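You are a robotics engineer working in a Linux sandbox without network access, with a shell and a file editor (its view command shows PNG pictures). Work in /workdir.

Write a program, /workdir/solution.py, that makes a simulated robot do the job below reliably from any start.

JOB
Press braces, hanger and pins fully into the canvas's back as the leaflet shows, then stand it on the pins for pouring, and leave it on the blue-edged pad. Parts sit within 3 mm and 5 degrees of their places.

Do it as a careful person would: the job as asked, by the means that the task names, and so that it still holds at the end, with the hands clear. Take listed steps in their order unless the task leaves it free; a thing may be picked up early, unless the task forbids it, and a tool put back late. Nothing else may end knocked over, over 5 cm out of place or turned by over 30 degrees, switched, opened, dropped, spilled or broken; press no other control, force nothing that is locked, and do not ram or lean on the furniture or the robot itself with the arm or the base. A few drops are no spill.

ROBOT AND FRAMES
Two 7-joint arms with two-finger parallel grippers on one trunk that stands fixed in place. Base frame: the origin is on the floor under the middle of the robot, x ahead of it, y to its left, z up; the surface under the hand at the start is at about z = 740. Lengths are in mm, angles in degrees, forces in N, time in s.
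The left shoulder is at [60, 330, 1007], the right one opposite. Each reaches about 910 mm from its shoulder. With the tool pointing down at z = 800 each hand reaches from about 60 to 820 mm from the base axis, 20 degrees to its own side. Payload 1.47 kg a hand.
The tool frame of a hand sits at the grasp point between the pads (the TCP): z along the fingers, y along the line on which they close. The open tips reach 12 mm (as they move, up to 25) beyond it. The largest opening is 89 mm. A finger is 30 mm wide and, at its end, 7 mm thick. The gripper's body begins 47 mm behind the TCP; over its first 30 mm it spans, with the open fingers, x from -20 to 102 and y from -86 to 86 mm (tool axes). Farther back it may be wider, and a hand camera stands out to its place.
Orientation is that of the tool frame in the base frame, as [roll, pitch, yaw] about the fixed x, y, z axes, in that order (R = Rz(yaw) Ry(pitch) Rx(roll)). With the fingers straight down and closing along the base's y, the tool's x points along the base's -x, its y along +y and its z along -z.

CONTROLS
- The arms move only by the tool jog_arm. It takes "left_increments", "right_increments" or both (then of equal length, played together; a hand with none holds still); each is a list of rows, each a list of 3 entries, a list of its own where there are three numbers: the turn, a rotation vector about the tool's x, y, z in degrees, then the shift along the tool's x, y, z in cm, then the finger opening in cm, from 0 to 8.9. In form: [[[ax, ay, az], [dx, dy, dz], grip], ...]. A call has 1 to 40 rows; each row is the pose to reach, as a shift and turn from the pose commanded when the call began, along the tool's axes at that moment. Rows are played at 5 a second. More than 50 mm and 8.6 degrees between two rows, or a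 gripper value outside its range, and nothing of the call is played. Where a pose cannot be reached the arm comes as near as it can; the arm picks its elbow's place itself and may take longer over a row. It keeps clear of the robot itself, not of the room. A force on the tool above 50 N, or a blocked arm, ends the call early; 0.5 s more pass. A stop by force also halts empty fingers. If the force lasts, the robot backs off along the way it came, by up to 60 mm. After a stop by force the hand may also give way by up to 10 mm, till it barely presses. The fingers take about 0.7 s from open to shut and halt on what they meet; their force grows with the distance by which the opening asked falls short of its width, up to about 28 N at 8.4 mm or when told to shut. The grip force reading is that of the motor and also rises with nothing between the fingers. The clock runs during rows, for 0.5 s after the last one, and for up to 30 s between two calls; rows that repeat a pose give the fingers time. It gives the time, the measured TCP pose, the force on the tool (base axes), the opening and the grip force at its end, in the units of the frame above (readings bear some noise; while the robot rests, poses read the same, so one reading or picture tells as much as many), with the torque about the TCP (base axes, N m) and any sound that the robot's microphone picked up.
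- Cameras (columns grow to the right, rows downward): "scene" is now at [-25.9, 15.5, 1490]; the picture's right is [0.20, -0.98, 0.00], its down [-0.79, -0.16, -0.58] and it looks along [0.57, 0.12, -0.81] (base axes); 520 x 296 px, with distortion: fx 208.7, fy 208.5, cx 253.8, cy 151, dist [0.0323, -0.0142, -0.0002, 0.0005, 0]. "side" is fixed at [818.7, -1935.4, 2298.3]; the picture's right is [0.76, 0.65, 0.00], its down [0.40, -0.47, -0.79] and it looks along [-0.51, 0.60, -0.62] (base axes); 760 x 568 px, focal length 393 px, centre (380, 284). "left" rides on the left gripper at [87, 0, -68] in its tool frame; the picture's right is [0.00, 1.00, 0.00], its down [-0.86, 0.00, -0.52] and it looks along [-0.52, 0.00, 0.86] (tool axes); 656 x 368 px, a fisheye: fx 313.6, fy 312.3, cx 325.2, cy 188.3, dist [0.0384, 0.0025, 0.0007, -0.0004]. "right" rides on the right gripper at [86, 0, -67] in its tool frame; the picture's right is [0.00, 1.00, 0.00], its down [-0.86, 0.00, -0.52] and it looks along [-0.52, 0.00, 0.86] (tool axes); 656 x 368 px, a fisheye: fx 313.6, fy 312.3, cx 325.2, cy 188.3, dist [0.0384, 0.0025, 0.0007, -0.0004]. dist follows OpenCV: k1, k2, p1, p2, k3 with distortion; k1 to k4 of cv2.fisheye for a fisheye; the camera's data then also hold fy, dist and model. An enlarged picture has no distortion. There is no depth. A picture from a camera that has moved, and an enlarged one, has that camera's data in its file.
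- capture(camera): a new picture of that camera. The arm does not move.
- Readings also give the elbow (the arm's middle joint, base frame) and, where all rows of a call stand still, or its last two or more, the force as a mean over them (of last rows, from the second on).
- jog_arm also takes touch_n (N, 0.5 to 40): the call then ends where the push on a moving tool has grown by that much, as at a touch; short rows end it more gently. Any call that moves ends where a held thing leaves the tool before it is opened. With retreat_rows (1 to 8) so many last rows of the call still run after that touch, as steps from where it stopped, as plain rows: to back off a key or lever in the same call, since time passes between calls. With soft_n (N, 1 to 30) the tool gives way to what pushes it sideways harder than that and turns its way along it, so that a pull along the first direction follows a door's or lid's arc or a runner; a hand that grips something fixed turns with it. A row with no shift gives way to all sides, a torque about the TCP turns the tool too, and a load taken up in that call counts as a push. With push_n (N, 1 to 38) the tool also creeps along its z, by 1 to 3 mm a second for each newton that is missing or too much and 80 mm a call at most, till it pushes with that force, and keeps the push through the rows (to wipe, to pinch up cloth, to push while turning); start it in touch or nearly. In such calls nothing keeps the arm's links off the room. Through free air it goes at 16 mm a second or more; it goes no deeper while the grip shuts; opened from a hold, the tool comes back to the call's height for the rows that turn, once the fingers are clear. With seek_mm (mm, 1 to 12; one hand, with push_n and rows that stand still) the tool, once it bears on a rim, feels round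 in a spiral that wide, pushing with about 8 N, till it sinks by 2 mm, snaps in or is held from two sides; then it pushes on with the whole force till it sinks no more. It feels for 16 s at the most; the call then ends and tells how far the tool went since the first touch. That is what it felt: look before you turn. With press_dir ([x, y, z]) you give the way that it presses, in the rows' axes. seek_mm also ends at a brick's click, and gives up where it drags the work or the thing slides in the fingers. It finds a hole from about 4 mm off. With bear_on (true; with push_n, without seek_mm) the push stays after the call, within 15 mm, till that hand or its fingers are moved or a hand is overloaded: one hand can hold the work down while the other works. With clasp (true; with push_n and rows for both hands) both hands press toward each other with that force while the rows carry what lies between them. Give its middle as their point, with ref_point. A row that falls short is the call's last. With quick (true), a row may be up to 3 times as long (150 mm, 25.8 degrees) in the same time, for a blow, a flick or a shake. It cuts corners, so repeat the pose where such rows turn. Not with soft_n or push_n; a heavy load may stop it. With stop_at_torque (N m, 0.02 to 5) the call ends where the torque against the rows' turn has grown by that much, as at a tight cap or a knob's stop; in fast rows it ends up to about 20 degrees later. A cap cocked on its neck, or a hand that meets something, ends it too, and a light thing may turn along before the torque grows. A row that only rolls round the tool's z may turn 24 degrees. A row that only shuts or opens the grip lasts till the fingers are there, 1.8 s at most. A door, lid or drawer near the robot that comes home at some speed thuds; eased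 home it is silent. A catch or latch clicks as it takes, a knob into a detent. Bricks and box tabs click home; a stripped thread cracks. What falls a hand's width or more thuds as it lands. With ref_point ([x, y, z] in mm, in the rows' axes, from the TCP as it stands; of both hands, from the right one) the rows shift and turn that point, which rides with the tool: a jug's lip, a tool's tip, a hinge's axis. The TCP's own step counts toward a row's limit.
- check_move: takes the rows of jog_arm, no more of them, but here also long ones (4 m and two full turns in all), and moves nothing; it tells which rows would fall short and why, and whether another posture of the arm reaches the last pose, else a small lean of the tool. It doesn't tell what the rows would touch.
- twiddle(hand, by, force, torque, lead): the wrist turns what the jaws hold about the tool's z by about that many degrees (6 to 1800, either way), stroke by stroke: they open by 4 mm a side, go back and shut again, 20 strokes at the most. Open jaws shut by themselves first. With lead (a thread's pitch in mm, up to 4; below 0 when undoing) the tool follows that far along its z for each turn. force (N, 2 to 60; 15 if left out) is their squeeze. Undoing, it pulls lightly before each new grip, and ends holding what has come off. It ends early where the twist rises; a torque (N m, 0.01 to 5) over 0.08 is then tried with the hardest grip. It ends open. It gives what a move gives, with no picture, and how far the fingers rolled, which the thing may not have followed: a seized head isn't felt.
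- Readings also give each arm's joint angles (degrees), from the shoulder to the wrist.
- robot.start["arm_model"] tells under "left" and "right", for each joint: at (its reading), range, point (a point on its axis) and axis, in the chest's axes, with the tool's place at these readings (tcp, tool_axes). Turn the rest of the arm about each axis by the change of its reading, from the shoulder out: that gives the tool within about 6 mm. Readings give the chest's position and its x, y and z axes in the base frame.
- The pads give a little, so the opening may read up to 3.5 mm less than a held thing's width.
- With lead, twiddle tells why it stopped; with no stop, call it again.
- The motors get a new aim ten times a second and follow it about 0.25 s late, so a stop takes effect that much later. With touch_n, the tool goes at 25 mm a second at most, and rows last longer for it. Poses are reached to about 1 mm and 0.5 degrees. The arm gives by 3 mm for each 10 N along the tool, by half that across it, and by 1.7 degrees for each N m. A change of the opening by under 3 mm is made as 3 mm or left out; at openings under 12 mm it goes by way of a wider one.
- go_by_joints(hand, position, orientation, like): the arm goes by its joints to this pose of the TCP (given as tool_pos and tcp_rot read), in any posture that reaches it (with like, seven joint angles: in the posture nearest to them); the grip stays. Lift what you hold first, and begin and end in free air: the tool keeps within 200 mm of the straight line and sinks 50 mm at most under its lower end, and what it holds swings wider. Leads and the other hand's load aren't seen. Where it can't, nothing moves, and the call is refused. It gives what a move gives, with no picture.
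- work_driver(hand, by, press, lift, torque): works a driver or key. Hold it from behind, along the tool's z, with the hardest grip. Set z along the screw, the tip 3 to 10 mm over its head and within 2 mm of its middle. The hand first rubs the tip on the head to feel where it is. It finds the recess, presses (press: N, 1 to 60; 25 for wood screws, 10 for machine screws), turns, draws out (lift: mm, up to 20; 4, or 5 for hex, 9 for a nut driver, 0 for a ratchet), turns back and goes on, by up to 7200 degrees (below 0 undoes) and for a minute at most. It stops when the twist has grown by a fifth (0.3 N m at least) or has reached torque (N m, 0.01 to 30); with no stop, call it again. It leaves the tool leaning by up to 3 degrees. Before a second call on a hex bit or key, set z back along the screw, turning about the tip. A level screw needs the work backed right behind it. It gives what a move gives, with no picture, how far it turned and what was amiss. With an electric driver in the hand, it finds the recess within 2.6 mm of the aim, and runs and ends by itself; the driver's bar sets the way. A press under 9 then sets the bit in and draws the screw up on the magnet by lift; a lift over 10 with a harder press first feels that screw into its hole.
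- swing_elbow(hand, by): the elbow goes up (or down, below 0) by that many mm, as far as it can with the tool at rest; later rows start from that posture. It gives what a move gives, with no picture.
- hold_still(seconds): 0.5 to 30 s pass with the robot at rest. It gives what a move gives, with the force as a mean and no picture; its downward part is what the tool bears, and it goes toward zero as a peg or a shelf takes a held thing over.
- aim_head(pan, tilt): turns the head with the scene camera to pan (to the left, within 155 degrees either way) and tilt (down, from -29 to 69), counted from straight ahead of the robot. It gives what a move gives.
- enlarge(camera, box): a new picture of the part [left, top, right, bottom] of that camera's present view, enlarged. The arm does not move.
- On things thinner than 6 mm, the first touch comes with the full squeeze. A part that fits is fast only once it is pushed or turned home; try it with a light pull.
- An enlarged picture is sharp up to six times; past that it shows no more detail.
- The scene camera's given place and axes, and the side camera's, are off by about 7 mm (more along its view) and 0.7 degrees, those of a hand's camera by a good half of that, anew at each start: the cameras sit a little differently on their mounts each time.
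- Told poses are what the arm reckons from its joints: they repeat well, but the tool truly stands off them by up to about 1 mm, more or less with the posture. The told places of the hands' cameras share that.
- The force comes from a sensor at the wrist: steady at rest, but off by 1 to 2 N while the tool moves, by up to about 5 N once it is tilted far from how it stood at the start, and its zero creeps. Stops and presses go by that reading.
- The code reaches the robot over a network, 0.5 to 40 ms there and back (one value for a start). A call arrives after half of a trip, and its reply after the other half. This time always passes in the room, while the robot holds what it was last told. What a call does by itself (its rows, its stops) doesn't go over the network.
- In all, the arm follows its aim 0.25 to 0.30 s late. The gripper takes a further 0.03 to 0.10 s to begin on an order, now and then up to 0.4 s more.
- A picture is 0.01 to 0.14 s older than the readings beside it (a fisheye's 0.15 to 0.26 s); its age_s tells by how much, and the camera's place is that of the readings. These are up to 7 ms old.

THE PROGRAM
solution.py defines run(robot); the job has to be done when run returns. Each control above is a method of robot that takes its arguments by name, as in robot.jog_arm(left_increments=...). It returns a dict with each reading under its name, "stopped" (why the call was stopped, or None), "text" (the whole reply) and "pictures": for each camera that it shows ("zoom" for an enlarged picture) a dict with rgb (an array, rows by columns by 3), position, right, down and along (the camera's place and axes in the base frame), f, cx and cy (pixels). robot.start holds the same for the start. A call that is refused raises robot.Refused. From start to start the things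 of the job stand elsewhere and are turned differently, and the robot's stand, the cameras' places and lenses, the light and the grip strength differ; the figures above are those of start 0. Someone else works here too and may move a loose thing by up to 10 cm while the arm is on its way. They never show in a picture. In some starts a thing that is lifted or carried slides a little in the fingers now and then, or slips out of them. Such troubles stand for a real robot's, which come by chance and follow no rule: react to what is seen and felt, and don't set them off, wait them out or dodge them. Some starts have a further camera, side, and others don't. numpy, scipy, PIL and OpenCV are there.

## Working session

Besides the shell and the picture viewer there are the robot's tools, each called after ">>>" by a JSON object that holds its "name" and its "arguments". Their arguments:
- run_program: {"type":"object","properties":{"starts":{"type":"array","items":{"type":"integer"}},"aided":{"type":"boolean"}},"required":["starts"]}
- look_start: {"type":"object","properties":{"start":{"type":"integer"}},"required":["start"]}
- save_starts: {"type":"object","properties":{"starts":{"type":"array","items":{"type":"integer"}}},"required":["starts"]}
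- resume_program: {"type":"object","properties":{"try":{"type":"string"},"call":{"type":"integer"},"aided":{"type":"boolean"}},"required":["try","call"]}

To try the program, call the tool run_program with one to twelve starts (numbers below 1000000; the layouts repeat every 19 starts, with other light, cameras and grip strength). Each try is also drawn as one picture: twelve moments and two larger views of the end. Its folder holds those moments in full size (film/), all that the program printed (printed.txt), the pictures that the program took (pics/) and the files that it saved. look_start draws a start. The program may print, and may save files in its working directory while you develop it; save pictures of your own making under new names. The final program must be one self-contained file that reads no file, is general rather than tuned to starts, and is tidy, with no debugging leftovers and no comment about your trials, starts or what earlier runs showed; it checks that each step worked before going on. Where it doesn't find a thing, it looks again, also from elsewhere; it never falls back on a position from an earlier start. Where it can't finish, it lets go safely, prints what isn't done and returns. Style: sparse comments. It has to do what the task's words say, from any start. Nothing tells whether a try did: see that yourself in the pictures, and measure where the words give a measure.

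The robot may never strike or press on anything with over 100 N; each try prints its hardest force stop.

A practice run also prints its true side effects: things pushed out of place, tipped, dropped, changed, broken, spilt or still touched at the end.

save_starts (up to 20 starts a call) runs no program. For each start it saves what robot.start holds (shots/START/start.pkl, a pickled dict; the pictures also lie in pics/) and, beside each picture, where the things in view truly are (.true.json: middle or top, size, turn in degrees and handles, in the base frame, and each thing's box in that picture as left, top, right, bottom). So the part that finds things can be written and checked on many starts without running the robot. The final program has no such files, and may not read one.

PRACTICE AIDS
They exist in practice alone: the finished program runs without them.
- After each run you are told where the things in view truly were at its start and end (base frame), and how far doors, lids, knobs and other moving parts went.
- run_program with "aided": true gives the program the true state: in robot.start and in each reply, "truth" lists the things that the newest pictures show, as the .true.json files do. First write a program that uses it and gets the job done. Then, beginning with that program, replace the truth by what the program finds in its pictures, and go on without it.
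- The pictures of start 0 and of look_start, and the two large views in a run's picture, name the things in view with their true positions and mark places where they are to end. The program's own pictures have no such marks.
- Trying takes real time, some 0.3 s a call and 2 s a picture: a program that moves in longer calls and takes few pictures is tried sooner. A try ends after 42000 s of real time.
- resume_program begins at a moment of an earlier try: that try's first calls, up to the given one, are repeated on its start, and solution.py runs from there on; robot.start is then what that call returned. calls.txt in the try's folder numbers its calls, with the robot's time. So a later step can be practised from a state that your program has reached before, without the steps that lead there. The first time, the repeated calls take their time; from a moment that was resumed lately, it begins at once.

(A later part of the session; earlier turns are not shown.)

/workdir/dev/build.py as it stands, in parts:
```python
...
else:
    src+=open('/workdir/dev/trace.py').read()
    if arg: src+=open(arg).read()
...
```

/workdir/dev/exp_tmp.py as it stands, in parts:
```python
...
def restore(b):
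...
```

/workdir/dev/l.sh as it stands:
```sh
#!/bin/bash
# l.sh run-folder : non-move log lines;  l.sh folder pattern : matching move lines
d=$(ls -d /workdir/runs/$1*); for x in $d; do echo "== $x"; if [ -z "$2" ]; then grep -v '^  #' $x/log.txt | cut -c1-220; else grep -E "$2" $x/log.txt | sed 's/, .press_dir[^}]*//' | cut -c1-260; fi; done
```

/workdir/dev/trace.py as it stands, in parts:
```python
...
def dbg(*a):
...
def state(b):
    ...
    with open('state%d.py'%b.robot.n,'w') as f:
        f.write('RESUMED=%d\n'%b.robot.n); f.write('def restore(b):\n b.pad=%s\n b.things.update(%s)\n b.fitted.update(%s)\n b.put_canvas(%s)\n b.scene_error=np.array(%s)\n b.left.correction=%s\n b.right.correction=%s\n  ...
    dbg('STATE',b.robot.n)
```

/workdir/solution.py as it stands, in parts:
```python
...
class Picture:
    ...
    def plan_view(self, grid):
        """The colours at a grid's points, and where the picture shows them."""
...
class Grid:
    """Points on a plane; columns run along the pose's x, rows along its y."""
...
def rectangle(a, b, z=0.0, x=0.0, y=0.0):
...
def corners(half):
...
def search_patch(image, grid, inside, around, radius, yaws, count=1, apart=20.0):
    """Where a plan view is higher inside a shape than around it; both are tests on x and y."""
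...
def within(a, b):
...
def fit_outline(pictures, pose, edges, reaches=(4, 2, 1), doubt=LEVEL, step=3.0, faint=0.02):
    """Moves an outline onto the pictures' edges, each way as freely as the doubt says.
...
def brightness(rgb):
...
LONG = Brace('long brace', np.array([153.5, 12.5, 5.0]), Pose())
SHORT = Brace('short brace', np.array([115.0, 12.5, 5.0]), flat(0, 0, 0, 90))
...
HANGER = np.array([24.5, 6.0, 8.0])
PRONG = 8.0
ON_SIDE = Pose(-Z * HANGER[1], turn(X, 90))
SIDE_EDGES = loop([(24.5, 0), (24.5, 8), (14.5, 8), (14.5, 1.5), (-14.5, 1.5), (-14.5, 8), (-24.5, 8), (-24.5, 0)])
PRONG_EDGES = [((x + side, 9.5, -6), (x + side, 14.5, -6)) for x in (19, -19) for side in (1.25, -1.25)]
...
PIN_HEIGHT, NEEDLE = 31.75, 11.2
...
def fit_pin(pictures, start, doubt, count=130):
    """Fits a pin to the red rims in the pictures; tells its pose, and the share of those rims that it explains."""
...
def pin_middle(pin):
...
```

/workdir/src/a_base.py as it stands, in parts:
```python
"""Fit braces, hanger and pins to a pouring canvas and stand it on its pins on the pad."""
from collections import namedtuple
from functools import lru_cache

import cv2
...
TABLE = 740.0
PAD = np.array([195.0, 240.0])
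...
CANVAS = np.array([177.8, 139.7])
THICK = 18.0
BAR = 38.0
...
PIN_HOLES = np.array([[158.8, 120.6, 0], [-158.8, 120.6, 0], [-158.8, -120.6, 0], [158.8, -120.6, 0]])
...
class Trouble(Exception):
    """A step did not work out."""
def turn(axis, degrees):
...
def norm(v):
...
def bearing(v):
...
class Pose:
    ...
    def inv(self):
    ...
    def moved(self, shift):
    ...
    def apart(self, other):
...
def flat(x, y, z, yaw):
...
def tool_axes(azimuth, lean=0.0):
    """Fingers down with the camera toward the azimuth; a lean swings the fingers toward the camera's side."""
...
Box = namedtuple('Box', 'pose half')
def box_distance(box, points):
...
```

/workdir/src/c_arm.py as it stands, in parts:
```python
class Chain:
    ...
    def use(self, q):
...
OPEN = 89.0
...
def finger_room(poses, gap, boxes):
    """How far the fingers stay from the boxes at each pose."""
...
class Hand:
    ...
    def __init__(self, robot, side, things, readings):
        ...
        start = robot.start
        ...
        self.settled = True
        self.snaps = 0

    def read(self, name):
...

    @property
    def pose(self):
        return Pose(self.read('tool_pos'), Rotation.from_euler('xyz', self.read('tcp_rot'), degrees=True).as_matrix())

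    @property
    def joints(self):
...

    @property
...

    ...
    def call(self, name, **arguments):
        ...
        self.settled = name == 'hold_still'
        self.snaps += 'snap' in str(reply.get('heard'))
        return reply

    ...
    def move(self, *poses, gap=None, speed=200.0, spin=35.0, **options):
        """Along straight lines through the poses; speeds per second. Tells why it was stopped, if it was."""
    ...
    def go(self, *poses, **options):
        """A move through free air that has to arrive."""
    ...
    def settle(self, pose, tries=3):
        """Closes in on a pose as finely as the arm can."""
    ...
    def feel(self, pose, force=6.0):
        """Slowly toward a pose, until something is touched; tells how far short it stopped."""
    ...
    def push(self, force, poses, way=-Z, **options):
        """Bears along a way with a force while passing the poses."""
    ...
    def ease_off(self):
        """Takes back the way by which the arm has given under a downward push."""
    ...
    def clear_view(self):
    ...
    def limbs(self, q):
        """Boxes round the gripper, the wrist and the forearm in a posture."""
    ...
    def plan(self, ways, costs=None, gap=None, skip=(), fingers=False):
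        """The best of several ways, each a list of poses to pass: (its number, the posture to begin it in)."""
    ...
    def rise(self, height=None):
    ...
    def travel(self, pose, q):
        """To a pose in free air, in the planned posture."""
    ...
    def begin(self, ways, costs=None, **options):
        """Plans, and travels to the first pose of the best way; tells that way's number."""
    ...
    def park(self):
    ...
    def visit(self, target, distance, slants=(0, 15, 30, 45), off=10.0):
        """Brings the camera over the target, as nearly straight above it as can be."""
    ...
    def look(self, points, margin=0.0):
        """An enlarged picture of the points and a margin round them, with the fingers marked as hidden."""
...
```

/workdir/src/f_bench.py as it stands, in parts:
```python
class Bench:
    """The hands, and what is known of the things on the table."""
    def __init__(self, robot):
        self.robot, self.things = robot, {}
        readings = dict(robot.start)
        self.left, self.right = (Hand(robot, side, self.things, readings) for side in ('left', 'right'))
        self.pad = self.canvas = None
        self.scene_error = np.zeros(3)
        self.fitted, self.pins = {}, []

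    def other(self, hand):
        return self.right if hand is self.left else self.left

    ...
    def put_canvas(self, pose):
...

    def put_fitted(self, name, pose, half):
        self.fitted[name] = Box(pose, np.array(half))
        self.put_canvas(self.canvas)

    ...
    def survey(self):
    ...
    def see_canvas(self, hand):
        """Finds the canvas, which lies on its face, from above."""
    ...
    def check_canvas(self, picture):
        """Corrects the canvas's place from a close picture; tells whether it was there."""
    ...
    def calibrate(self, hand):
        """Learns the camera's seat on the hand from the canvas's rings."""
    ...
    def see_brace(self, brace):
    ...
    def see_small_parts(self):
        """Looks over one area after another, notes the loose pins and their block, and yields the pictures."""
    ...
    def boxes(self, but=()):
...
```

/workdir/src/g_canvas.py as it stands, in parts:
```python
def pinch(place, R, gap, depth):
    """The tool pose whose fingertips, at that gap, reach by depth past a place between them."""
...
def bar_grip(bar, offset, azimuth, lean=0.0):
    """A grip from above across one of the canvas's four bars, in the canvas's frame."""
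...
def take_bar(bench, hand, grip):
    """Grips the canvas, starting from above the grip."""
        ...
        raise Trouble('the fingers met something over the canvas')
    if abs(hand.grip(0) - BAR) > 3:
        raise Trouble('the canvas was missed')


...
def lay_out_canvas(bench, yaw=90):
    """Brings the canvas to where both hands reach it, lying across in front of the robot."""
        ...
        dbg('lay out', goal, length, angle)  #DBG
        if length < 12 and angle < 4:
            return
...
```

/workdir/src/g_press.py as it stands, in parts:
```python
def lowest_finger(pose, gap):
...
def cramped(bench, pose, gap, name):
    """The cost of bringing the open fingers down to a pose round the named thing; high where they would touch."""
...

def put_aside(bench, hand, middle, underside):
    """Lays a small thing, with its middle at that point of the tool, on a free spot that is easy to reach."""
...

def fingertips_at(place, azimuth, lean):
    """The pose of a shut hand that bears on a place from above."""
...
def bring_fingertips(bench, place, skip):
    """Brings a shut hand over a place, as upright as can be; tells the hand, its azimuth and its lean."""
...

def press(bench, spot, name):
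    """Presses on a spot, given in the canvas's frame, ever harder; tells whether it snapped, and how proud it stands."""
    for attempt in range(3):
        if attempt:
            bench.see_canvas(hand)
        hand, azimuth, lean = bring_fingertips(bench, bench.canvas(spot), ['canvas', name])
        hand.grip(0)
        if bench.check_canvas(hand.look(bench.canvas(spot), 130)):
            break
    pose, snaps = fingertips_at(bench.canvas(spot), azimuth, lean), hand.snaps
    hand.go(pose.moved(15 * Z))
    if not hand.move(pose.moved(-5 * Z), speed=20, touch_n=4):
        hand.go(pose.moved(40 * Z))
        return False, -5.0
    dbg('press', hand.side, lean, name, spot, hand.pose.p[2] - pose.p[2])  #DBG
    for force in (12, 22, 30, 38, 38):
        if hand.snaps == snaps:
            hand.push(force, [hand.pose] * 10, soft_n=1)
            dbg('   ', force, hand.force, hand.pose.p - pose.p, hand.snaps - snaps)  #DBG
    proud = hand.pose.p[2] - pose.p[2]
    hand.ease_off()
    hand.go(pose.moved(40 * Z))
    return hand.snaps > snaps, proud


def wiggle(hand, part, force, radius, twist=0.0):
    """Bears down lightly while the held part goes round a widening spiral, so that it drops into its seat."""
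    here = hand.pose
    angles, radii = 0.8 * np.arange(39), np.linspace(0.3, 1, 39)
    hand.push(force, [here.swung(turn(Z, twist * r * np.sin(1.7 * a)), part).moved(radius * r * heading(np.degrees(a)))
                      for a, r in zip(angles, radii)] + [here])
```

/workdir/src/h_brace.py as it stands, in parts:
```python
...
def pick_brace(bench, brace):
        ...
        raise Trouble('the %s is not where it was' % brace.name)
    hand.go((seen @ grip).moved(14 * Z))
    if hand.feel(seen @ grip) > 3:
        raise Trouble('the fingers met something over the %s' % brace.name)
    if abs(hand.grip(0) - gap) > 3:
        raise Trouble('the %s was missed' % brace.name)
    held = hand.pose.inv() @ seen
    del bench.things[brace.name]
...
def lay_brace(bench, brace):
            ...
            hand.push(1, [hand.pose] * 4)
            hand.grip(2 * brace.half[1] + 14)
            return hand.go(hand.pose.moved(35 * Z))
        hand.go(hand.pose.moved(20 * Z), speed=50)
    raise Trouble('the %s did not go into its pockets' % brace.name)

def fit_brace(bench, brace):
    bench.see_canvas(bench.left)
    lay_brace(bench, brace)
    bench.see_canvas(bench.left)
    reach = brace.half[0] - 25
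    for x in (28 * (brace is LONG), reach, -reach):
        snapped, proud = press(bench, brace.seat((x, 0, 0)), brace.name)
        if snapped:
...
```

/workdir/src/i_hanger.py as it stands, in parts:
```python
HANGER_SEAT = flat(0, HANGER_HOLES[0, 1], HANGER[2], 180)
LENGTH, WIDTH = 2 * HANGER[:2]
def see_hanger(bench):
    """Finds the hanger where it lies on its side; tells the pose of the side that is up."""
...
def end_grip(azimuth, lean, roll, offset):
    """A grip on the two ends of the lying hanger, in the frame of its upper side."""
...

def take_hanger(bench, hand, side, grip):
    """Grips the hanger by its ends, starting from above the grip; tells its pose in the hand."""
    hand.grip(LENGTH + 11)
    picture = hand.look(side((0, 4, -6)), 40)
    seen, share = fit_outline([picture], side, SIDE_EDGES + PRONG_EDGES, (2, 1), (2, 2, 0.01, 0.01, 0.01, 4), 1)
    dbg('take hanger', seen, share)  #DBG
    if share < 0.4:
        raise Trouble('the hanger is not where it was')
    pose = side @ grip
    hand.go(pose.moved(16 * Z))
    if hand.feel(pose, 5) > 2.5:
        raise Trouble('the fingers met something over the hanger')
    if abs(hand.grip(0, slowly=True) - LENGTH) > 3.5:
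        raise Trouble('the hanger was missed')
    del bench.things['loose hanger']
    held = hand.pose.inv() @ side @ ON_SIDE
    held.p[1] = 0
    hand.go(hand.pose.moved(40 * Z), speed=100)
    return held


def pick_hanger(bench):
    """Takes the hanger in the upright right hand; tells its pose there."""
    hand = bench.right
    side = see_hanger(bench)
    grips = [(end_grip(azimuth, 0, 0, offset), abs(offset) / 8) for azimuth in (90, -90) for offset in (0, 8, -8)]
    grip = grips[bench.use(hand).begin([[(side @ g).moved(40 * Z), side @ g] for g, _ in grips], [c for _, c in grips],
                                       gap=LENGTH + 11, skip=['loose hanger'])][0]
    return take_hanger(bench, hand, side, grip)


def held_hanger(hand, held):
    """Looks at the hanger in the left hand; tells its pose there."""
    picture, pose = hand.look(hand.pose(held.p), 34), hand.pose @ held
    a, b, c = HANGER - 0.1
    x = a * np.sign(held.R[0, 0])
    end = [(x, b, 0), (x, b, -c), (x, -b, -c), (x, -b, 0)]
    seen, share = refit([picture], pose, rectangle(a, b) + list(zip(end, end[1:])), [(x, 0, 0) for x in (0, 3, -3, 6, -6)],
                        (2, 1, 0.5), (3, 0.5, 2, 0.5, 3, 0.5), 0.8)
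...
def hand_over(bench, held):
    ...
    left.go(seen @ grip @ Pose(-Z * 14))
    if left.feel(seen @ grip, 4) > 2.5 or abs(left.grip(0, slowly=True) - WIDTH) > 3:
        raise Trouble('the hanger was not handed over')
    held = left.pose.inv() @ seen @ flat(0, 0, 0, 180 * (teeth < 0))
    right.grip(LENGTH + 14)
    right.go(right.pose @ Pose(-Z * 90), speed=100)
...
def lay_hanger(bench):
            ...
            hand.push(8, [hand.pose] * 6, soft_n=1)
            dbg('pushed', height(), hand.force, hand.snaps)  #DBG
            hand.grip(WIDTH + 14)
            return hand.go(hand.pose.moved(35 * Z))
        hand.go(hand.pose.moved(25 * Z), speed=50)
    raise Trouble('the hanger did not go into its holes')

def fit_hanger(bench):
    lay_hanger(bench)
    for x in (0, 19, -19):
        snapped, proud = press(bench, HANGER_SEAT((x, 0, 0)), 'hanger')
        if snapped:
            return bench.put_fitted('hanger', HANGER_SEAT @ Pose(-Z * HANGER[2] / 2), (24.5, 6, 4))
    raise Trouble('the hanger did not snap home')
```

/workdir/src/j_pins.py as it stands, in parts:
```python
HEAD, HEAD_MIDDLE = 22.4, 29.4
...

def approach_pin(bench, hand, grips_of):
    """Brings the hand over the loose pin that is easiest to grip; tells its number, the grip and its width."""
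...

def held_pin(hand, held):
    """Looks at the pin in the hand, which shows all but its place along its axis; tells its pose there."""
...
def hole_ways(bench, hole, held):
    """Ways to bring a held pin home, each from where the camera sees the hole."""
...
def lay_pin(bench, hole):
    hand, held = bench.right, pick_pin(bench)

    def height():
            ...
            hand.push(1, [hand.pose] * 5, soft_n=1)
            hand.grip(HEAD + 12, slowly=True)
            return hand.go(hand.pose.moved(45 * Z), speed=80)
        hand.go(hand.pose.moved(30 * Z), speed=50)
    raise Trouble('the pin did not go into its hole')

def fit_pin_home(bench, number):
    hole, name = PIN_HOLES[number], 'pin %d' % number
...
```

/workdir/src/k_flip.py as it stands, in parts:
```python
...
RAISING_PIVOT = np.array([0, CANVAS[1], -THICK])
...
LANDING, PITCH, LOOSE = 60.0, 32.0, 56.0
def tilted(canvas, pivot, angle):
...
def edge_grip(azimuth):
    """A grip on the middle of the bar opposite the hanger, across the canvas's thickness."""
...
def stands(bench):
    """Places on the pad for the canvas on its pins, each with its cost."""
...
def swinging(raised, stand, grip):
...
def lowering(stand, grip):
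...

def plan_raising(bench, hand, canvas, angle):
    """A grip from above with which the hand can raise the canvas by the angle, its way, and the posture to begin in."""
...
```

```bash
cd /workdir && python3 - <<'E'
import re
def sub(f,a,b,n=1):
    s=open(f).read(); assert a in s,(f,a); open(f,'w').write(s.replace(a,b))
def cut(f,a,b,new):
    s=open(f).read(); i=s.index(a); j=s.index(b,i) if b else len(s); open(f,'w').write(s[:i]+new+s[j:])

# shared snap counter, way back
sub('src/c_arm.py',"        self.snaps = 0\n","        self.put_back = None\n")
sub('src/c_arm.py',"        self.snaps += 'snap' in str(reply.get('heard'))\n","        self.readings['snaps'] += 'snap' in str(reply.get('heard'))\n")
sub('src/f_bench.py',"""        readings = dict(robot.start)
        self.left, self.right = (Hand(robot, side, self.things, readings) for side in ('left', 'right'))
""","""        self.readings = dict(robot.start, snaps=0)
        self.left, self.right = (Hand(robot, side, self.things, self.readings) for side in ('left', 'right'))
""")
sub('src/f_bench.py',"""    def other(self, hand):""","""    @property
    def snaps(self):
        return self.readings['snaps']

    def other(self, hand):""")
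sub('src/f_bench.py',"        self.fitted, self.pins = {}, []\n","        self.fitted, self.laid, self.pins = {}, {}, []\n")

# canvas
sub('src/g_canvas.py',"""    if abs(hand.grip(0) - BAR) > 3:
        raise Trouble('the canvas was missed')
""","""    hand.put_back = None
    if abs(hand.grip(0) - BAR) > 3:
        raise Trouble('the canvas was missed')
    hand.put_back = lambda: hand.feel(Pose(np.append(hand.pose.p[:2], pose.p[2]), hand.pose.R), 8)
""")
sub('src/g_canvas.py',"if length < 12 and angle < 4:","if length < 15 and angle < 4:")

cut('src/g_press.py',"def put_aside","def fingertips_at",'''def approach(bench, hand, options):
    """Brings the hand over the cheapest grip that it has room for and can reach; tells that option.

    An option is the thing's name and pose, the grip in its frame, the width gripped and a cost.
    """
    options = [(cost + crowding, (name, pose, grip, width)) for name, pose, grip, width, cost in options
               for crowding in [cramped(bench, pose @ grip, width + 9, name)] if crowding < 20]
    options.sort(key=lambda option: option[0])
    for batch in (options[:25], options[25:200]):
        ways = [[(pose @ grip).moved(z * Z) for z in (70, 0)] for _, (_, pose, grip, _) in batch]
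        found = batch and hand.plan(ways, [cost for cost, _ in batch], batch[0][1][3] + 9)
        if found:
            bench.use(hand).travel(ways[found[0]][0], found[1])
            return batch[found[0]][1]
    return None


def pinch_at(hand, pose, width, what):
    """Lowers the open fingers round a thing and shuts them on it."""
    hand.put_back = None
    hand.go(pose.moved(20 * Z))
    hand.settle(pose.moved(20 * Z), 1)
    if hand.feel(pose, 4) > 2.5:
        raise Trouble('the fingers met something over the ' + what)
    if abs(hand.grip(0, slowly=True) - width) > 3.5:
        raise Trouble('the %s was missed' % what)
    hand.put_back = lambda: (hand.begin([[pose.moved(45 * Z)]]), hand.feel(pose, 4))


def put_aside(bench, hand, middle, underside):
    """Lays a small thing, with its middle at that point of the tool, on a free spot that is easy to reach."""
    spots = bench.pad([(x, y, 0) for x in range(-150, 121, 15) for y in range(-440, 100, 15)])
    room = np.min([box_distance(box, spots + 10 * Z) for box in bench.boxes()], 0)
    cost = np.maximum(0, 75 - room) / 8 + np.abs(np.linalg.norm((spots - bench.right.shoulder)[:, :2], axis=1) - 470) / 60
    options = [(k, a) for k in np.argsort(cost)[:36:6] for a in (0, 50, -50, 100, -100)]
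    turns = [turn(Z, a) @ hand.pose.R for _, a in options]
    poses = [Pose(spots[k] - underside * Z - R @ middle, R) for (k, _), R in zip(options, turns)]
    pose = poses[hand.begin([[p.moved(50 * Z), p] for p in poses], [cost[k] + abs(a) / 100 for k, a in options])]
    hand.go(pose.moved(12 * Z))
    hand.feel(pose.moved(0.5 * Z), 3)
    hand.release(50)


''')
cut('src/g_press.py',"def press(bench","def wiggle",'''def press(bench, spot, name):
    """Presses on a spot, given in the canvas's frame, ever harder until the part snaps home; tells how proud it stands."""
    hand, azimuth, lean = bring_fingertips(bench, bench.canvas(spot), ['canvas', name])
    hand.put_back = None
    hand.grip(0)
    if not bench.check_canvas(hand.look(bench.canvas(spot), 130)):
        raise Trouble('the canvas is not where it was')
    pose = fingertips_at(bench.canvas(spot), azimuth, lean)
    hand.go(pose.moved(15 * Z))
    if hand.move(pose.moved(-5 * Z), speed=20, touch_n=4):
        dbg('press', hand.side, lean, name, spot, hand.pose.p[2] - pose.p[2])  #DBG
        for force in (12, 22, 30, 38, 38):
            if force == 12 or bench.snaps == bench.laid[name]:
                hand.push(force, [hand.pose] * 10, soft_n=1)
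                dbg('   ', force, hand.force, hand.pose.p - pose.p, bench.snaps - bench.laid[name])  #DBG
    proud = hand.pose.p[2] - pose.p[2]
    hand.ease_off()
    hand.go(pose.moved(40 * Z))
    return proud


def fit(bench, name, lay, spots, box):
    """Lays a part in its seat, unless it lies there already, and presses it until it is heard to snap home."""
    if name not in bench.laid:
        snaps = bench.snaps
        lay()
        bench.laid[name] = snaps
        bench.put_fitted(name, box)
    for spot in spots:
        proud = press(bench, spot, name)
        if bench.snaps > bench.laid[name]:
            return
        if proud < -3.5:
            break
    del bench.laid[name], bench.fitted[name], bench.things[name]
    raise Trouble('the %s did not snap home' % name)


''')
sub('src/f_bench.py',"""    def put_fitted(self, name, pose, half):
        self.fitted[name] = Box(pose, np.array(half))""","""    def put_fitted(self, name, box):
        self.fitted[name] = box""")
sub('src/c_arm.py',"""    @property
    def holding(self):""","""    def release(self, lift):
        self.grip(min(OPEN, self.gap + 13), slowly=True)
        self.go(self.pose.moved(lift * Z), speed=80)

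    @property
    def holding(self):""")

# braces
sub('src/h_brace.py',"""    hand.go((seen @ grip).moved(14 * Z))
    if hand.feel(seen @ grip) > 3:
        raise Trouble('the fingers met something over the %s' % brace.name)
    if abs(hand.grip(0) - gap) > 3:
        raise Trouble('the %s was missed' % brace.name)
""","""    pinch_at(hand, seen @ grip, gap, brace.name)
""")
sub('src/h_brace.py',"""            hand.grip(2 * brace.half[1] + 14)
            return hand.go(hand.pose.moved(35 * Z))
""","""            hand.release(35)
            return bench.see_canvas(hand)
""")
cut('src/h_brace.py',"def fit_brace",None,'''def fit_brace(bench, brace):
    reach = brace.half[0] - 25
    fit(bench, brace.name, lambda: lay_brace(bench, brace), brace.seat([(x, 0, 0) for x in (28 * (brace is LONG), reach, -reach)]),
        Box(brace.seat @ Pose(-Z * brace.half[2]), brace.half))


''')

# hanger
cut('src/i_hanger.py',"def take_hanger","def held_hanger",'''def take_hanger(bench, hand, side, grip):
    """Grips the hanger by its ends, starting from above the grip; tells its pose in the hand."""
    hand.grip(LENGTH + 11)
    hand.go((side @ grip).moved(40 * Z))
    picture = hand.look(side((0, 4, -6)), 40)
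    seen, share = fit_outline([picture], side, SIDE_EDGES + PRONG_EDGES, (2, 1), (2, 2, 0.01, 0.01, 0.01, 4), 1)
    dbg('take hanger', seen, share)  #DBG
    if share < 0.4:
        raise Trouble('the hanger is not where it was')
    pinch_at(hand, side @ grip, LENGTH, 'hanger')
    del bench.things['loose hanger']
    held = hand.pose.inv() @ side @ ON_SIDE
    held.p[1] = 0
    hand.go(hand.pose.moved(40 * Z), speed=100)
    return held


def end_grips(side, leans, rolls):
    return [('loose hanger', side, end_grip(azimuth, lean, roll, offset), LENGTH, abs(offset) / 8 + abs(lean) / 10 + abs(roll) / 2)
            for azimuth in (90, -90) for lean in leans for roll in rolls for offset in (0, 8, -8)]


def pick_hanger(bench):
    """Takes the hanger in the upright right hand, after laying it elsewhere if need be; tells its pose there."""
    for _ in range(3):
        side = see_hanger(bench)
        choice = approach(bench, bench.right, end_grips(side, [0], [0]))
        if choice:
            return take_hanger(bench, bench.right, *choice[1:3])
        for hand in (bench.right, bench.left):
            choice = approach(bench, hand, end_grips(side, (0, 12, -12, 25, -25, 38, -38), (0, 6, -6)))
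            if choice:
                put_aside(bench, hand, take_hanger(bench, hand, *choice[1:3]).p, -HANGER[1])
                break
    raise Trouble('the hanger could not be picked up')


''')
sub('src/i_hanger.py',"""    if left.feel(seen @ grip, 4) > 2.5 or abs(left.grip(0, slowly=True) - WIDTH) > 3:
        raise Trouble('the hanger was not handed over')
    held = left.pose.inv() @ seen @ flat(0, 0, 0, 180 * (teeth < 0))
""","""    left.put_back = None
    if left.feel(seen @ grip, 4) > 2.5 or abs(left.grip(0, slowly=True) - WIDTH) > 3:
        raise Trouble('the hanger was not handed over')
    held = left.pose.inv() @ seen @ flat(0, 0, 0, 180 * (teeth < 0))
    left.put_back = lambda: put_aside(bench, left, held((0, 0, -HANGER[2] - PRONG)), -1)
""")
sub('src/i_hanger.py',"""            dbg('pushed', height(), hand.force, hand.snaps)  #DBG
            hand.grip(WIDTH + 14)
            return hand.go(hand.pose.moved(35 * Z))
""","""            dbg('pushed', height(), hand.force)  #DBG
            hand.push(1, [hand.pose] * 4, soft_n=1)
            return hand.release(35)
""")
cut('src/i_hanger.py',"def fit_hanger",None,'''def fit_hanger(bench):
    fit(bench, 'hanger', lambda: lay_hanger(bench), HANGER_SEAT([(x, 0, 0) for x in (0, 19, -19)]),
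        Box(HANGER_SEAT @ Pose(-Z * HANGER[2] / 2), HANGER * (1, 1, 0.5)))


''')

# pins
cut('src/j_pins.py',"def approach_pin","def held_pin",'''def pin_grips(bench, grips_of):
    return [('loose pin %d' % k, pin, *grip) for k, pin in enumerate(bench.pins) for grip in grips_of(pin)]


def take_pin(bench, hand, name, pin, grip, width):
    """Grips a pin, starting from well above the grip, and lifts it; tells where it lay and its pose in the hand."""
    pictures = []
    hand.grip(width + 9)
    for height in (70, 30):
        hand.go((pin @ grip).moved(height * Z))
        pictures.append(hand.look(pin_middle(pin), 36))
    seen, share = fit_pin(pictures, pin, (4, 4, 4, 6, 6, 0.01))
    dbg('take pin', pin_middle(pin), pin_middle(seen), pin.apart(seen), share, 'width', width, pin @ grip)  #DBG
    if share < 0.3 or norm(pin_middle(seen) - pin_middle(pin)) > 12:
        raise Trouble('the pin is not where it was')
    pose = seen @ grip
    pinch_at(hand, pose.moved(Z * max(0, TABLE + 1 - lowest_finger(pose, width))), width, 'pin')
    del bench.things[name]
    held = hand.pose.inv() @ seen
    hand.go(hand.pose.moved(50 * Z), speed=60)
    return seen, held


def pick_pin(bench):
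    """Takes a pin in the right hand so that it can be set upright, after laying it elsewhere if need be; tells its pose there."""
    for _ in range(4):
        if not any(bench.pins for _ in bench.see_small_parts()):
            raise Trouble('no loose pin was found')
        choice = approach(bench, bench.right, pin_grips(bench, head_grips))
        if choice:
            take_pin(bench, bench.right, *choice)
            held = choice[2].inv()
            return held @ flat(0, 0, 0, bearing(held.R[1]) + 90)
        for hand in (bench.right, bench.left):
            choice = approach(bench, hand, pin_grips(bench, any_grips))
            if choice:
                pin, held = take_pin(bench, hand, *choice)
                put_aside(bench, hand, pin_middle(held), pin(Z * HEAD_MIDDLE)[2] - pin_middle(pin)[2] - HEAD / 2)
                break
    raise Trouble('no pin could be picked up')


''')
sub('src/j_pins.py',"""            hand.grip(HEAD + 12, slowly=True)
            return hand.go(hand.pose.moved(45 * Z), speed=80)
""","""            return hand.release(45)
""")
sub('src/j_pins.py',"""    hand, held = bench.right, pick_pin(bench)
""","""    hand, usual = bench.right, pinch(Z * HEAD_MIDDLE, tool_axes(0, 55), HEAD, 0).inv()
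    if not hand.plan(hole_ways(bench, hole, usual)):
        lay_out_canvas(bench, 180)
    held = pick_pin(bench)
""")
cut('src/j_pins.py',"def fit_pin_home",None,'''def fit_corner(bench, number):
    hole = PIN_HOLES[number]
    fit(bench, 'pin %d' % number, lambda: lay_pin(bench, hole), [hole + Z * PIN_HEIGHT] * 2,
        Box(Pose(hole + Z * PIN_HEIGHT / 2), np.array([HEAD, HEAD, PIN_HEIGHT]) / 2))


''')

cut('src/k_flip.py',"def plan_raising",None,'''def plan_raising(bench, hand, arc):
    """A grip from above with which the hand can take the canvas along the arc, its way, and the posture to begin in."""
    side = hand.sign
    grips = [(bar_grip(2, -side * 112, 90 + 90 * side, lean), abs(lean) / 10) for lean in (0, 15)]
    grips += [(bar_grip(2 + side, side * 80, azimuth, lean), 0.5 + abs(lean) / 10) for azimuth in (0, 180) for lean in (0, 15, -15)]
    grips = [g for g in grips if finger_room([arc[0] @ g[0]], BAR + 18, bench.boxes(but=['canvas']))[0] > 2]
    ways = [[pose @ grip for pose in (arc[0].moved(60 * Z), *arc, arc[-1] @ Pose(65 * Z))] for grip, _ in grips]
    found = ways and hand.plan(ways, [cost for _, cost in grips], BAR + 18, skip=['canvas', *bench.fitted])
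    return found and (grips[found[0]][0], ways[found[0]], found[1])


def plan_lowering(bench, hand, raised):
    """A grip and a stand with which the hand can take the raised canvas and lower it, and the posture to begin in."""
    options = [(edge_grip(azimuth), stand, cost) for stand, cost in stands(bench) for azimuth in (0, 180)]
    ways = [[raised @ grip @ Pose(-70 * Z)] + swinging(raised, stand, grip) + sum(lowering(stand, grip), [])
            for grip, stand, _ in options]
    found = ways and hand.plan(ways, [cost for _, _, cost in options], LOOSE, skip=['canvas', *bench.fitted])
    return found and (*options[found[0]][:2], found[1])


def plan_turning(bench):
    """The hand that raises the canvas, the canvas's arc, which also draws it back from the table's edge, and both plans."""
    for angle, slide in ((85, 60), (85, 30), (75, 60), (85, 100), (88, 10)):
        arc = [tilted(bench.canvas, RAISING_PIVOT, -angle * s).moved(s * (Z - slide * bench.canvas.R[:, 1]))
               for s in np.linspace(0, 1, 9)]
        for hand in (bench.right, bench.left):
            plans = plan_raising(bench, hand, arc), plan_lowering(bench, bench.other(hand), arc[-1])
            if all(plans):
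                dbg('turning', hand.side, angle, slide, plans)  #DBG
                return hand, arc, *plans
    raise Trouble('no way to turn the canvas over was found')


@contextmanager
def clear_of(bench, hand):
    """Makes an arm an obstacle for a while."""
    names = ['gripper', 'wrist', 'forearm']
    bench.things.update(zip(names, hand.limbs(hand.joints)))
    try:
        yield
    finally:
        for name in names:
            del bench.things[name]


def raise_canvas(bench):
    """One hand tilts the canvas up and the other takes its top bar; tells that hand, its grip and the place to stand it."""
    giver, arc, (grip, way, posture), (top_grip, stand, top_posture) = plan_turning(bench)
    taker, top = bench.other(giver), arc[-1] @ top_grip
    bench.use(giver).travel(way[0], posture)
    take_bar(bench, giver, grip)
    giver.put_back = lambda: giver.move(*[pose for pose in way[-2:0:-1] if pose.p[2] < giver.pose.p[2] + 1], speed=80, spin=20)
    giver.go(*way[2:-1], speed=80, spin=20)
    if not giver.holding:
        raise Trouble('the canvas slipped out of the fingers')
    bench.put_canvas(arc[-1])
    taker.grip(LOOSE)
    with clear_of(bench, giver):
        taker.travel(top @ Pose(-70 * Z), top_posture)
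    taker.go(top @ Pose(-36 * Z))
    taker.put_back = None
    if taker.feel(top) > 3 or abs(taker.grip(0, slowly=True) - THICK) > 3:
        raise Trouble('the canvas was not handed over')
    giver.grip(BAR + 18, slowly=True)
    giver.go(way[-1], speed=100)
    with clear_of(bench, taker):
        giver.park()
    return taker, top_grip, stand


def lower_canvas(bench, hand, grip, stand):
    way = swinging(bench.canvas, stand, grip)
    hand.go(*way, speed=80, spin=20)
    landing = lowering(stand, grip)[0][0]
    hand.feel(landing.moved(-4 * Z), 2.5)
    slid = np.clip(hand.pose.p[2] - landing.p[2], 0, 14) / np.sin(np.radians(LANDING))
    dbg('landed', hand.pose.p - landing.p, hand.force, hand.gap)  #DBG
    if not hand.holding:
        raise Trouble('the canvas slipped out of the fingers')
    stand = stand.moved(stand.R[:, 1] * slid * np.cos(np.radians(LANDING)))
    gripped, loose = lowering(stand, grip.moved(-slid * Y))
    hand.go(*gripped[1:], speed=70, spin=15)
    hand.grip(LOOSE, slowly=True)
    hand.go(*loose[:-2], speed=50)
    hand.go(*loose[-2:], speed=40)
    bench.put_canvas(stand)
    hand.go(hand.pose.moved(110 * Z))


def see_standing(bench):
    """Looks for the canvas's face at the height of a canvas on its pins; tells its pose, or None."""
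    hand, level = bench.use(bench.left), bench.pad @ Pose((-20, 0, PIN_HEIGHT + THICK))
    hand.visit(level.p, 430, off=2)
    hand.clear_view()
    picture = hand.look(level(corners(np.append(PAD + 40, 0))))
    grid = Grid(level, 330, 3)
    rgb, shown = picture.plan_view(grid)
    score, pose = search_patch(-brightness(rgb) * shown, grid, within(*CANVAS), within(*(CANVAS + 25)), 270, range(0, 180, 3))[0]
    pose, share = fit_outline([picture], pose, rectangle(*CANVAS), (10, 5, 2.5), (20, 20, 10, 0.01, 0.01, 10), 6)
    dbg('standing', score, pose, share)  #DBG
    return pose if share > 0.5 and abs(pose.p[2] - level.p[2]) < 15 else None


def turn_over(bench):
    lay_out_canvas(bench)
    lower_canvas(bench, *raise_canvas(bench))
    face = see_standing(bench)
    if not face or (np.abs(bench.pad.inv()(face(PIN_HOLES))[:, :2]) > PAD - HEAD / 2).any():
        raise Trouble('the canvas does not stand on the pad')


''')
sub('src/a_base.py',"from collections import namedtuple\n","from collections import namedtuple\nfrom contextlib import contextmanager\n")
E
cat > src/l_run.py <<'E'
def take_stock(bench):
    bench.survey()
    bench.calibrate(bench.right)
    see_hanger(bench)
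    for brace in (SHORT, LONG):
        bench.see_brace(brace)


def let_go(bench):
    """Sets down whatever the hands hold and draws them back."""
    for hand in sorted((bench.left, bench.right), key=lambda hand: bool(hand.holding and hand.put_back)):
        try:
            if hand.holding and hand.put_back:
                hand.put_back()
        except (Trouble, bench.robot.Refused):
            hand.feel(Pose(np.append(hand.pose.p[:2], TABLE + 20), hand.pose.R), 4)
        hand.put_back = None
        if hand.holding:
            hand.grip(min(OPEN, hand.gap + 13), slowly=True)
        hand.move(hand.pose @ Pose(-50 * Z), speed=80)
        hand.rise()


STEPS = [('finding the parts', take_stock),
         ('laying out the canvas', lay_out_canvas),
         ('fitting the long brace', lambda bench: fit_brace(bench, LONG)),
         ('fitting the short brace', lambda bench: fit_brace(bench, SHORT)),
         ('fitting the hanger', fit_hanger),
         ('fitting the first pin', lambda bench: fit_corner(bench, 2)),
         ('fitting the second pin', lambda bench: fit_corner(bench, 0)),
         ('fitting the third pin', lambda bench: fit_corner(bench, 1)),
         ('fitting the fourth pin', lambda bench: fit_corner(bench, 3)),
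         ('standing the canvas on its pins', turn_over)]


def accomplish(bench, name, step):
    for attempt in range(6):
        try:
            if attempt and step not in (take_stock, lay_out_canvas, turn_over):
                lay_out_canvas(bench)
            step(bench)
            state(bench)  #DBG
            return True
        except (Trouble, bench.robot.Refused) as trouble:
            print('While %s: %s.' % (name, trouble))
            dbg('TROUBLE', name, trouble, 'call', bench.robot.n)  #DBG
            let_go(bench)
    return False


def run(robot):
    bench = Bench(robot)
    first = restore(bench) if 'RESUMED' in globals() else 0  #DBG
    for k, (name, step) in enumerate(STEPS):
        if k < first: continue  #DBG
        bench.step = k + 1  #DBG
        if not accomplish(bench, name, step):
            print('Not done: %s.' % ', '.join(name for name, _ in STEPS[k:]))
            break
    else:
        print('The canvas stands on its pins on the pad.')
    for hand in (bench.left, bench.right):
        with suppress(Trouble, robot.Refused):
            hand.park()
E
sed -i 's/from contextlib import contextmanager/from contextlib import contextmanager, suppress/' src/a_base.py
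python3 - <<'E'
f='/workdir/dev/trace.py'; s=open(f).read()
s=s.replace("""else min(h.gap,OPEN)\\n'%(""","""else min(h.gap,OPEN)\\n return %d\\n'%(""").replace("P(b.left.correction),P(b.right.correction)))","P(b.left.correction),P(b.right.correction),getattr(b,'step',0)))")
s=s.replace("    dbg('STATE',b.robot.n)","    dbg('STATE',b.robot.n,getattr(b,'step',0),'clock',b.readings['clock'])")
open(f,'w').write(s)
E
(cat runs/025_start10/state530.py; echo " return 8") > /tmp/st.py; sed -i "s/bench, 3)),\$/bench, 3)),/" src/l_run.py; cp /tmp/st.py /tmp/st2.py; cat >> /tmp/st2.py <<'E'
STEPS[8]=('last pin',lambda b: fit_corner(b,1))
E
dev/x.sh /tmp/st2.py; python3 -m pyflakes solution.py 2>/dev/null | head
```

```text
(no output)
```

>>> {"name": "resume_program", "arguments": {"try": "runs/025_start10", "call": 530, "aided": true}}

```text
start 10: the program ran to its end; ended at 1045 s after 228 calls; force stops 0; side effects: none; picture: runs/026_start10/film.png
truly, at the start (base frame, mm): blue-edged pad top [705.0, -30.0, 740.0], turned -90.0 degrees; pouring canvas middle [692.0, 13.0, 749.0], turned -93.0 degrees; long brace middle [643.0, 341.0, 765.0], turned -8.0 degrees; short brace middle [635.0, 286.0, 765.0], turned -98.0 degrees; sawtooth hanger middle [559.0, -430.0, 746.0], turned -57.0 degrees; red push pin middle [821.0, -363.0, 750.0], turned -32.0 degrees; red push pin middle [655.0, -488.0, 750.0], turned -24.0 degrees; red push pin middle [779.0, -418.0, 750.0], turned -5.0 degrees; red push pin middle [549.0, -325.0, 750.0], turned -151.0 degrees; pin block middle [692.0, -334.0, 750.0], turned -99.0 degrees; brace rest middle [639.0, 313.0, 750.0], turned -98.0 degrees
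truly, at the end (base frame, mm): blue-edged pad top [705.0, -30.0, 740.0], turned -90.0 degrees; pouring canvas middle [671.0, -4.0, 781.0], turned 91.0 degrees; long brace middle [671.0, -4.0, 777.0], turned 91.0 degrees; short brace middle [671.0, -4.0, 777.0], turned 91.0 degrees; sawtooth hanger middle [797.0, -3.0, 772.0], turned 90.0 degrees; red push pin middle [552.0, -164.0, 762.0], turned 1.0 degrees; red push pin middle [790.0, 156.0, 762.0], turned 31.0 degrees; red push pin middle [549.0, 154.0, 761.0], turned -54.0 degrees
While standing the canvas on its pins: the canvas does not stand on the pad.
While standing the canvas on its pins: the canvas is not where it was.
While standing the canvas on its pins: the canvas is not where it was.
While standing the canvas on its pins: the canvas is not where it was.
While standing the canvas on its pins: the canvas is not where it was.
While standing the canvas on its pins: the canvas is not where it was.
Not done: standing the canvas on its pins.
```

```bash
cd /workdir; dev/l.sh 026 | grep -v '^pin '
```

```text
== /workdir/runs/026_start10
take pin [ 822.32 -357.79  750.22] [ 822.89 -357.93  750.83] (0.7362693463523815, 0.8543697786807484) 0.99 width 42.95 <[ 821.1 -363.3  767.4] [180.  -20.  -16.4]>
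take pin [ 562.88 -445.6   749.6 ] [ 563.25 -445.6   750.92] (1.562906948908327, 0.7246988221308074) 0.96 width 22.40 <[ 566.6 -432.2  769.4] [180.   20.1  74.6]>
held pin <[-20.6  -0.   30.1] [180. -65.   0.]> <[-20.5   0.4  30.4] [-179.7  -64.5    0. ]> 0.99 22.50
held pin <[-20.5   0.4  30.4] [-179.7  -64.5    0. ]> <[-20.    0.7  31.4] [-179.5  -64.5   -0.1]> 0.99 22.50
check canvas <[639.8 -47.7 758. ] [-0.  -0.  91.6]> 0.80
holes [array([-0.6 , -0.32,  0.01])]
lay 9.14 [ 0.5  0.2 -0.1] <[ 8.7  0.4 -3. ] [ 0.  -0.   0.1]>
pushed 7.66 [0.7 0.5 8.6] <[ 7.   0.3 -2.7] [ 0.1  0.6 -0.3]>
pushed 5.59 [-0.3  0.4 11. ] <[ 5.   0.1 -2. ] [ 0.2  0.7 -0.3]>
check canvas <[638.9 -50.6 758. ] [-0.  -0.  91.4]> 0.82
press right 0 pin 1 [-158.8   120.6    31.75] 5.68
    12 [-0.2 -0.7 11.2] [0.09 0.04 5.28] 0
    22 [ 0.1 -0.4 21.9] [ 0.99 -0.66  4.18] 0
    30 [ 0.  -0.6 29.4] [ 0.39 -0.96 -0.02] 1
STATE 633 9 clock 852.50
canvas 0.76 <[638.6 -50.3 758. ] [-0. -0. 91.]> [1, 1]
   -> <[638.6 -50.3 758. ] [-0. -0. 91.]> [{'centre': [639.0, -50.0, 749.0], 'yaw': 91.0, 'tilt': 0}]
lay out <[637.4 -43.4 758. ] [ 0.   0.  90.9]> 6.99 0.15
turning left 85 60 ((<[158.8 -80.    9.4] [180.   0. -90.]>, [<[715.7 109.9 827.4] [-180.   -0.    1.]>, <[715.7 109.9 767.4] [-180.   -0.    1.]>, <[714.4 109.9 807.5] [-180.   -10.6    1. ]>, <[705.8 109.8 845.4] [-180
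take_bar <[637.4 -49.9 758. ] [-0.  0. 91.]> 0.87
landed [ 0.32 -0.22  1.83] [ 0.4 -0.3 -3.9] 18.00
standing 1.26 <[540.  295.2 789.7] [0.  0.  6.1]> 0.19
TROUBLE standing the canvas on its pins the canvas does not stand on the pad call 687
canvas 0.56 <[675.7 -83.3 771.7] [  0.   -0.  179.8]> [0, 0]
   -> <[675.7 -83.3 771.7] [  0.   -0.  179.8]> [{'centre': [671.0, -4.0, 781.0], 'yaw': 91.0, 'tilt': 180}]
lay out <[637.4 -43.4 758. ] [ 0.   0.  90.9]> 57.05 88.88
take_bar <[674.2 -83.1 771.7] [  0.   -0.  179.9]> 0.34
TROUBLE standing the canvas on its pins the canvas is not where it was call 698
canvas 0.57 <[676.  -85.8 771.8] [  -0.     0.  -179.9]> [0, 0]
   -> <[676.  -85.8 771.8] [  -0.     0.  -179.9]> [{'centre': [671.0, -4.0, 781.0], 'yaw': 91.0, 'tilt': 180}]
lay out <[637.4 -43.4 758. ] [ 0.   0.  90.9]> 58.92 89.24
take_bar <[674.  -85.8 771.8] [   0.     0.  -179.9]> 0.33
TROUBLE standing the canvas on its pins the canvas is not where it was call 712
canvas 0.56 <[676.3 -89.7 771.8] [  0.    0.  179.9]> [0, 0]
   -> <[676.3 -89.7 771.8] [  0.    0.  179.9]> [{'centre': [671.0, -4.0, 781.0], 'yaw': 91.0, 'tilt': 180}]
lay out <[637.4 -43.4 758. ] [ 0.   0.  90.9]> 62.03 88.98
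take_bar <[674.2 -89.9 771.8] [ -0.    0.  179.7]> 0.34
TROUBLE standing the canvas on its pins the canvas is not where it was call 725
canvas 0.56 <[675.9 -85.5 771.8] [  -0.     0.  -179.6]> [0, 0]
   -> <[675.9 -85.5 771.8] [  -0.     0.  -179.6]> [{'centre': [671.0, -4.0, 781.0], 'yaw': 91.0, 'tilt': 180}]
lay out <[637.4 -43.4 758. ] [ 0.   0.  90.9]> 58.71 89.48
take_bar <[674.4 -85.8 771.8] [  -0.     0.  -179.8]> 0.34
TROUBLE standing the canvas on its pins the canvas is not where it was call 738
canvas 0.56 <[676.5 -89.6 771.8] [  0.    0.  179.9]> [0, 0]
   -> <[676.5 -89.6 771.8] [  0.    0.  179.9]> [{'centre': [671.0, -4.0, 781.0], 'yaw': 91.0, 'tilt': 180}]
lay out <[637.4 -43.4 758. ] [ 0.   0.  90.9]> 62.08 89.03
take_bar <[674.1 -89.8 771.8] [ -0.    0.  179.8]> 0.33
TROUBLE standing the canvas on its pins the canvas is not where it was call 752
```

```bash
cd /workdir && sed -n '/^turning/,/^standing/p' runs/026_start10/log.txt | cut -c1-170 | tail -n +2; ls runs/026_start10/pics | grep zoom.png | tail -14 | head -5; ls runs/026_start10/film
```

```text
  #644 868s go_ l [715.2, 110.0, 869.8] [179.9, 0.0, 1.0] F [0.2, -0.6, 0.0] g 88.80 q [21, 53, -6, 54, 5, 73, 18]   
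  #645 869s jog l [716.2, 109.6, 827.3] [179.9, 0.1, 1.0] F [0.5, 0.0, -0.2] g 88.80 q [21, 55, -5, 57, 5, 68, 17]   
  #646 871s jog l [716.2, 109.6, 827.3] [179.9, 0.1, 1.0] F [0.6, 0.0, -0.3] g 56.00 q [21, 55, -5, 57, 5, 68, 17]   
  #648 pic {'camera': 'left', 'box': [120, 0, 524, 368]}
take_bar <[637.4 -49.9 758. ] [-0.  0. 91.]> 0.87
  #649 873s jog l [715.7, 110.2, 788.2] [-179.7, 0.0, 1.0] F [0.5, 0.1, 0.0] g 56.00 q [22, 58, -5, 59, 5, 64, 18]   
  #650 874s jog l [715.5, 109.7, 766.5] [179.9, 0.1, 1.0] F [0.5, -0.1, -0.3] g 56.00 q [21, 59, -5, 60, 5, 61, 17] {'touch_n': 6.0}  
  #651 876s jog l [715.9, 109.1, 768.3] [179.8, 0.0, 1.0] F [-0.3, -1.6, 1.7] g 37.50 q [21, 59, -5, 60, 5, 61, 17]   
  #652 881s jog l [547.2, 106.2, 961.1] [178.0, -84.9, 2.9] F [-1.1, -1.0, -3.0] g 37.50 q [115, 81, -80, 151, 13, -35, 76]   
  #654 884s jog r [300.0, -500.6, 1008.1] [179.9, 0.1, -34.9] F [0.3, 0.0, -0.1] g 56.00 q [-35, -36, 0, 142, 0, 74, 0]   
  #655 886s go_ r [515.1, -362.7, 1100.5] [179.4, 3.6, -62.7] F [0.4, 0.1, -0.2] g 56.00 q [-6, -2, 0, 97, 3, 88, 57]   
  #656 888s go_ r [579.5, -51.2, 1088.4] [175.1, -0.1, -88.8] F [0.3, 0.0, 0.0] g 56.00 q [29, 32, -4, 52, 4, 101, 116]   
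  #657 890s jog r [580.6, -51.7, 1088.5] [175.1, 0.0, -89.3] F [0.4, 0.2, -0.1] g 56.00 q [29, 32, -4, 51, 4, 101, 116]   
  #658 891s jog r [578.5, -51.1, 1056.0] [174.6, 0.0, -88.8] F [0.5, 0.3, -0.1] g 56.00 q [30, 30, -4, 61, 4, 94, 115]   
  #660 895s jog r [574.0, -51.0, 1018.1] [175.0, -0.1, -88.8] F [0.2, 0.0, -0.2] g 56.00 q [30, 27, -4, 72, 4, 86, 115] {'touch_n': 6.0}  
  #661 900s jog r [573.5, -52.2, 1018.4] [174.7, 0.0, -89.3] F [2.3, 0.6, 0.7] g 18.00 q [30, 27, -4, 72, 4, 86, 116]   
  #662 903s jog l [546.9, 107.1, 960.7] [-179.5, -85.1, 0.6] F [-0.4, -0.3, -4.5] g 56.00 q [115, 82, -80, 151, 13, -35, 76]   
  #663 904s jog l [483.7, 106.1, 967.7] [-179.3, -85.0, 0.4] F [-0.2, -0.1, -4.5] g 56.50 q [126, 66, -72, 157, 44, -36, 45]   
  #664 906s go_ l [378.3, 34.9, 729.0] [-177.4, -14.4, -10.2] F [0.2, -0.2, -1.2] g 56.00 q [88, 26, -36, 144, 21, 7, 25]   
  #665 908s go_ l [358.9, -13.8, 1010.5] [179.3, -15.1, -45.7] F [0.2, -0.4, -1.5] g 56.00 q [48, -15, 1, 130, 0, 50, 3]   
  #666 910s go_ l [432.9, 283.5, 1011.8] [-179.9, -7.6, -5.2] F [0.1, -0.4, -0.8] g 56.50 q [9, -26, -1, 136, -1, 62, 3]   
  #667 912s go_ l [299.5, 499.3, 1007.2] [179.8, 0.1, 35.3] F [0.5, 0.3, -0.3] g 56.50 q [-30, -37, -4, 143, -2, 74, 2]   
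  #668 913s jog l [300.3, 500.8, 1007.3] [-179.8, -0.2, 34.8] F [0.6, 0.0, -0.4] g 56.00 q [-30, -37, -4, 143, -3, 74, 2]   
  #669 916s jog r [696.6, -1.9, 1009.8] [-150.2, 0.2, -89.1] F [1.0, -0.2, -4.3] g 18.00 q [38, 30, -10, 80, -13, 45, 127]   
  #670 918s jog r [696.5, -2.7, 996.2] [-149.9, 0.0, -89.1] F [0.4, -0.3, -3.9] g 18.00 q [38, 30, -10, 82, -14, 43, 128] {'touch_n': 2.5} stopped in row 4 (right hand): 
landed [ 0.32 -0.22  1.83] [ 0.4 -0.3 -3.9] 18.00
  #671 921s jog r [587.6, -3.8, 919.1] [-121.8, 0.4, -89.1] F [0.0, 0.1, -2.7] g 18.00 q [103, 48, -77, 127, -33, -9, 177]   
  #672 924s jog r [587.9, -3.4, 918.5] [-121.6, 0.2, -89.2] F [-0.3, -0.1, -1.7] g 56.50 q [103, 49, -77, 127, -32, -9, 176]   
  #673 928s jog r [539.8, -5.2, 796.6] [-122.1, -0.2, -89.2] F [0.2, 0.0, -0.4] g 56.50 q [105, 65, -62, 133, 6, -19, 160]   
  #674 930s jog r [488.3, -6.3, 823.6] [-122.1, 0.0, -89.1] F [0.3, 0.3, -0.3] g 56.50 q [117, 60, -64, 142, 18, -16, 150]   
  #675 931s jog r [488.3, -6.6, 933.4] [-122.2, -0.1, -89.1] F [0.4, -0.1, -0.3] g 56.50 q [131, 49, -84, 143, 17, -4, 138]   
  #676 933s go_ r [487.9, -6.4, 1160.1] [-122.3, 0.1, -89.1] F [0.0, -0.2, -0.4] g 56.50 q [142, 54, -115, 124, 30, 30, 110]   
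  #677 934s go_ r [553.7, -206.3, 930.7] [-167.7, -14.5, -82.4] F [0.4, -0.2, -0.3] g 56.50 q [100, 32, -87, 122, 22, 47, 83]   
  #678 936s go_ r [506.2, -318.2, 904.4] [174.4, 6.9, -66.4] F [0.2, 0.1, 0.0] g 56.00 q [54, 10, -57, 119, 14, 64, 56]   
  #679 938s go_ r [442.1, -426.3, 1022.8] [-174.1, 13.3, -46.7] F [0.3, 0.0, -0.3] g 56.50 q [12, -10, -30, 117, 6, 81, 28]   
  #680 939s go_ r [299.8, -500.3, 1160.0] [179.9, -0.1, -35.0] F [0.3, -0.2, 0.0] g 56.00 q [-28, -32, -4, 114, -2, 98, 2]   
  #681 940s jog r [300.0, -499.7, 1007.1] [-180.0, 0.0, -34.9] F [0.1, 0.1, 0.1] g 56.50 q [-28, -37, -6, 142, -3, 74, 3]   
  #682 942s go_ l [551.1, 350.8, 1087.8] [-178.3, -14.5, 2.3] F [0.1, -0.2, -0.9] g 56.00 q [-2, -9, 0, 111, -2, 63, 2]   
  #683 943s go_ l [646.3, -9.6, 1115.0] [-179.7, -28.9, -30.5] F [-0.1, -0.8, -2.0] g 56.50 q [27, 18, 4, 80, -2, 52, 1]   
  #684 944s jog l [646.4, -6.5, 1115.1] [179.7, -29.2, -29.7] F [-0.1, -0.6, -2.2] g 56.50 q [27, 18, 4, 81, -1, 52, 1]   
  #685 946s jog l [646.3, -6.5, 1115.1] [179.7, -29.2, -29.7] F [-0.2, -0.7, -2.3] g 88.80 q [27, 18, 4, 81, -1, 52, 1]   
  #687 pic {'camera': 'left', 'box': [102, 0, 546, 368]}
standing 1.26 <[540.  295.2 789.7] [0.  0.  6.1]> 0.19
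686_zoom.png
704_zoom.png
710_zoom.png
750_zoom.png
756_zoom.png
00_541s.png
01_570s.png
02_600s.png
03_668s.png
04_704s.png
05_742s.png
06_781s.png
07_823s.png
08_868s.png
09_968s.png
10_1020s.png
11_1045s.png
```

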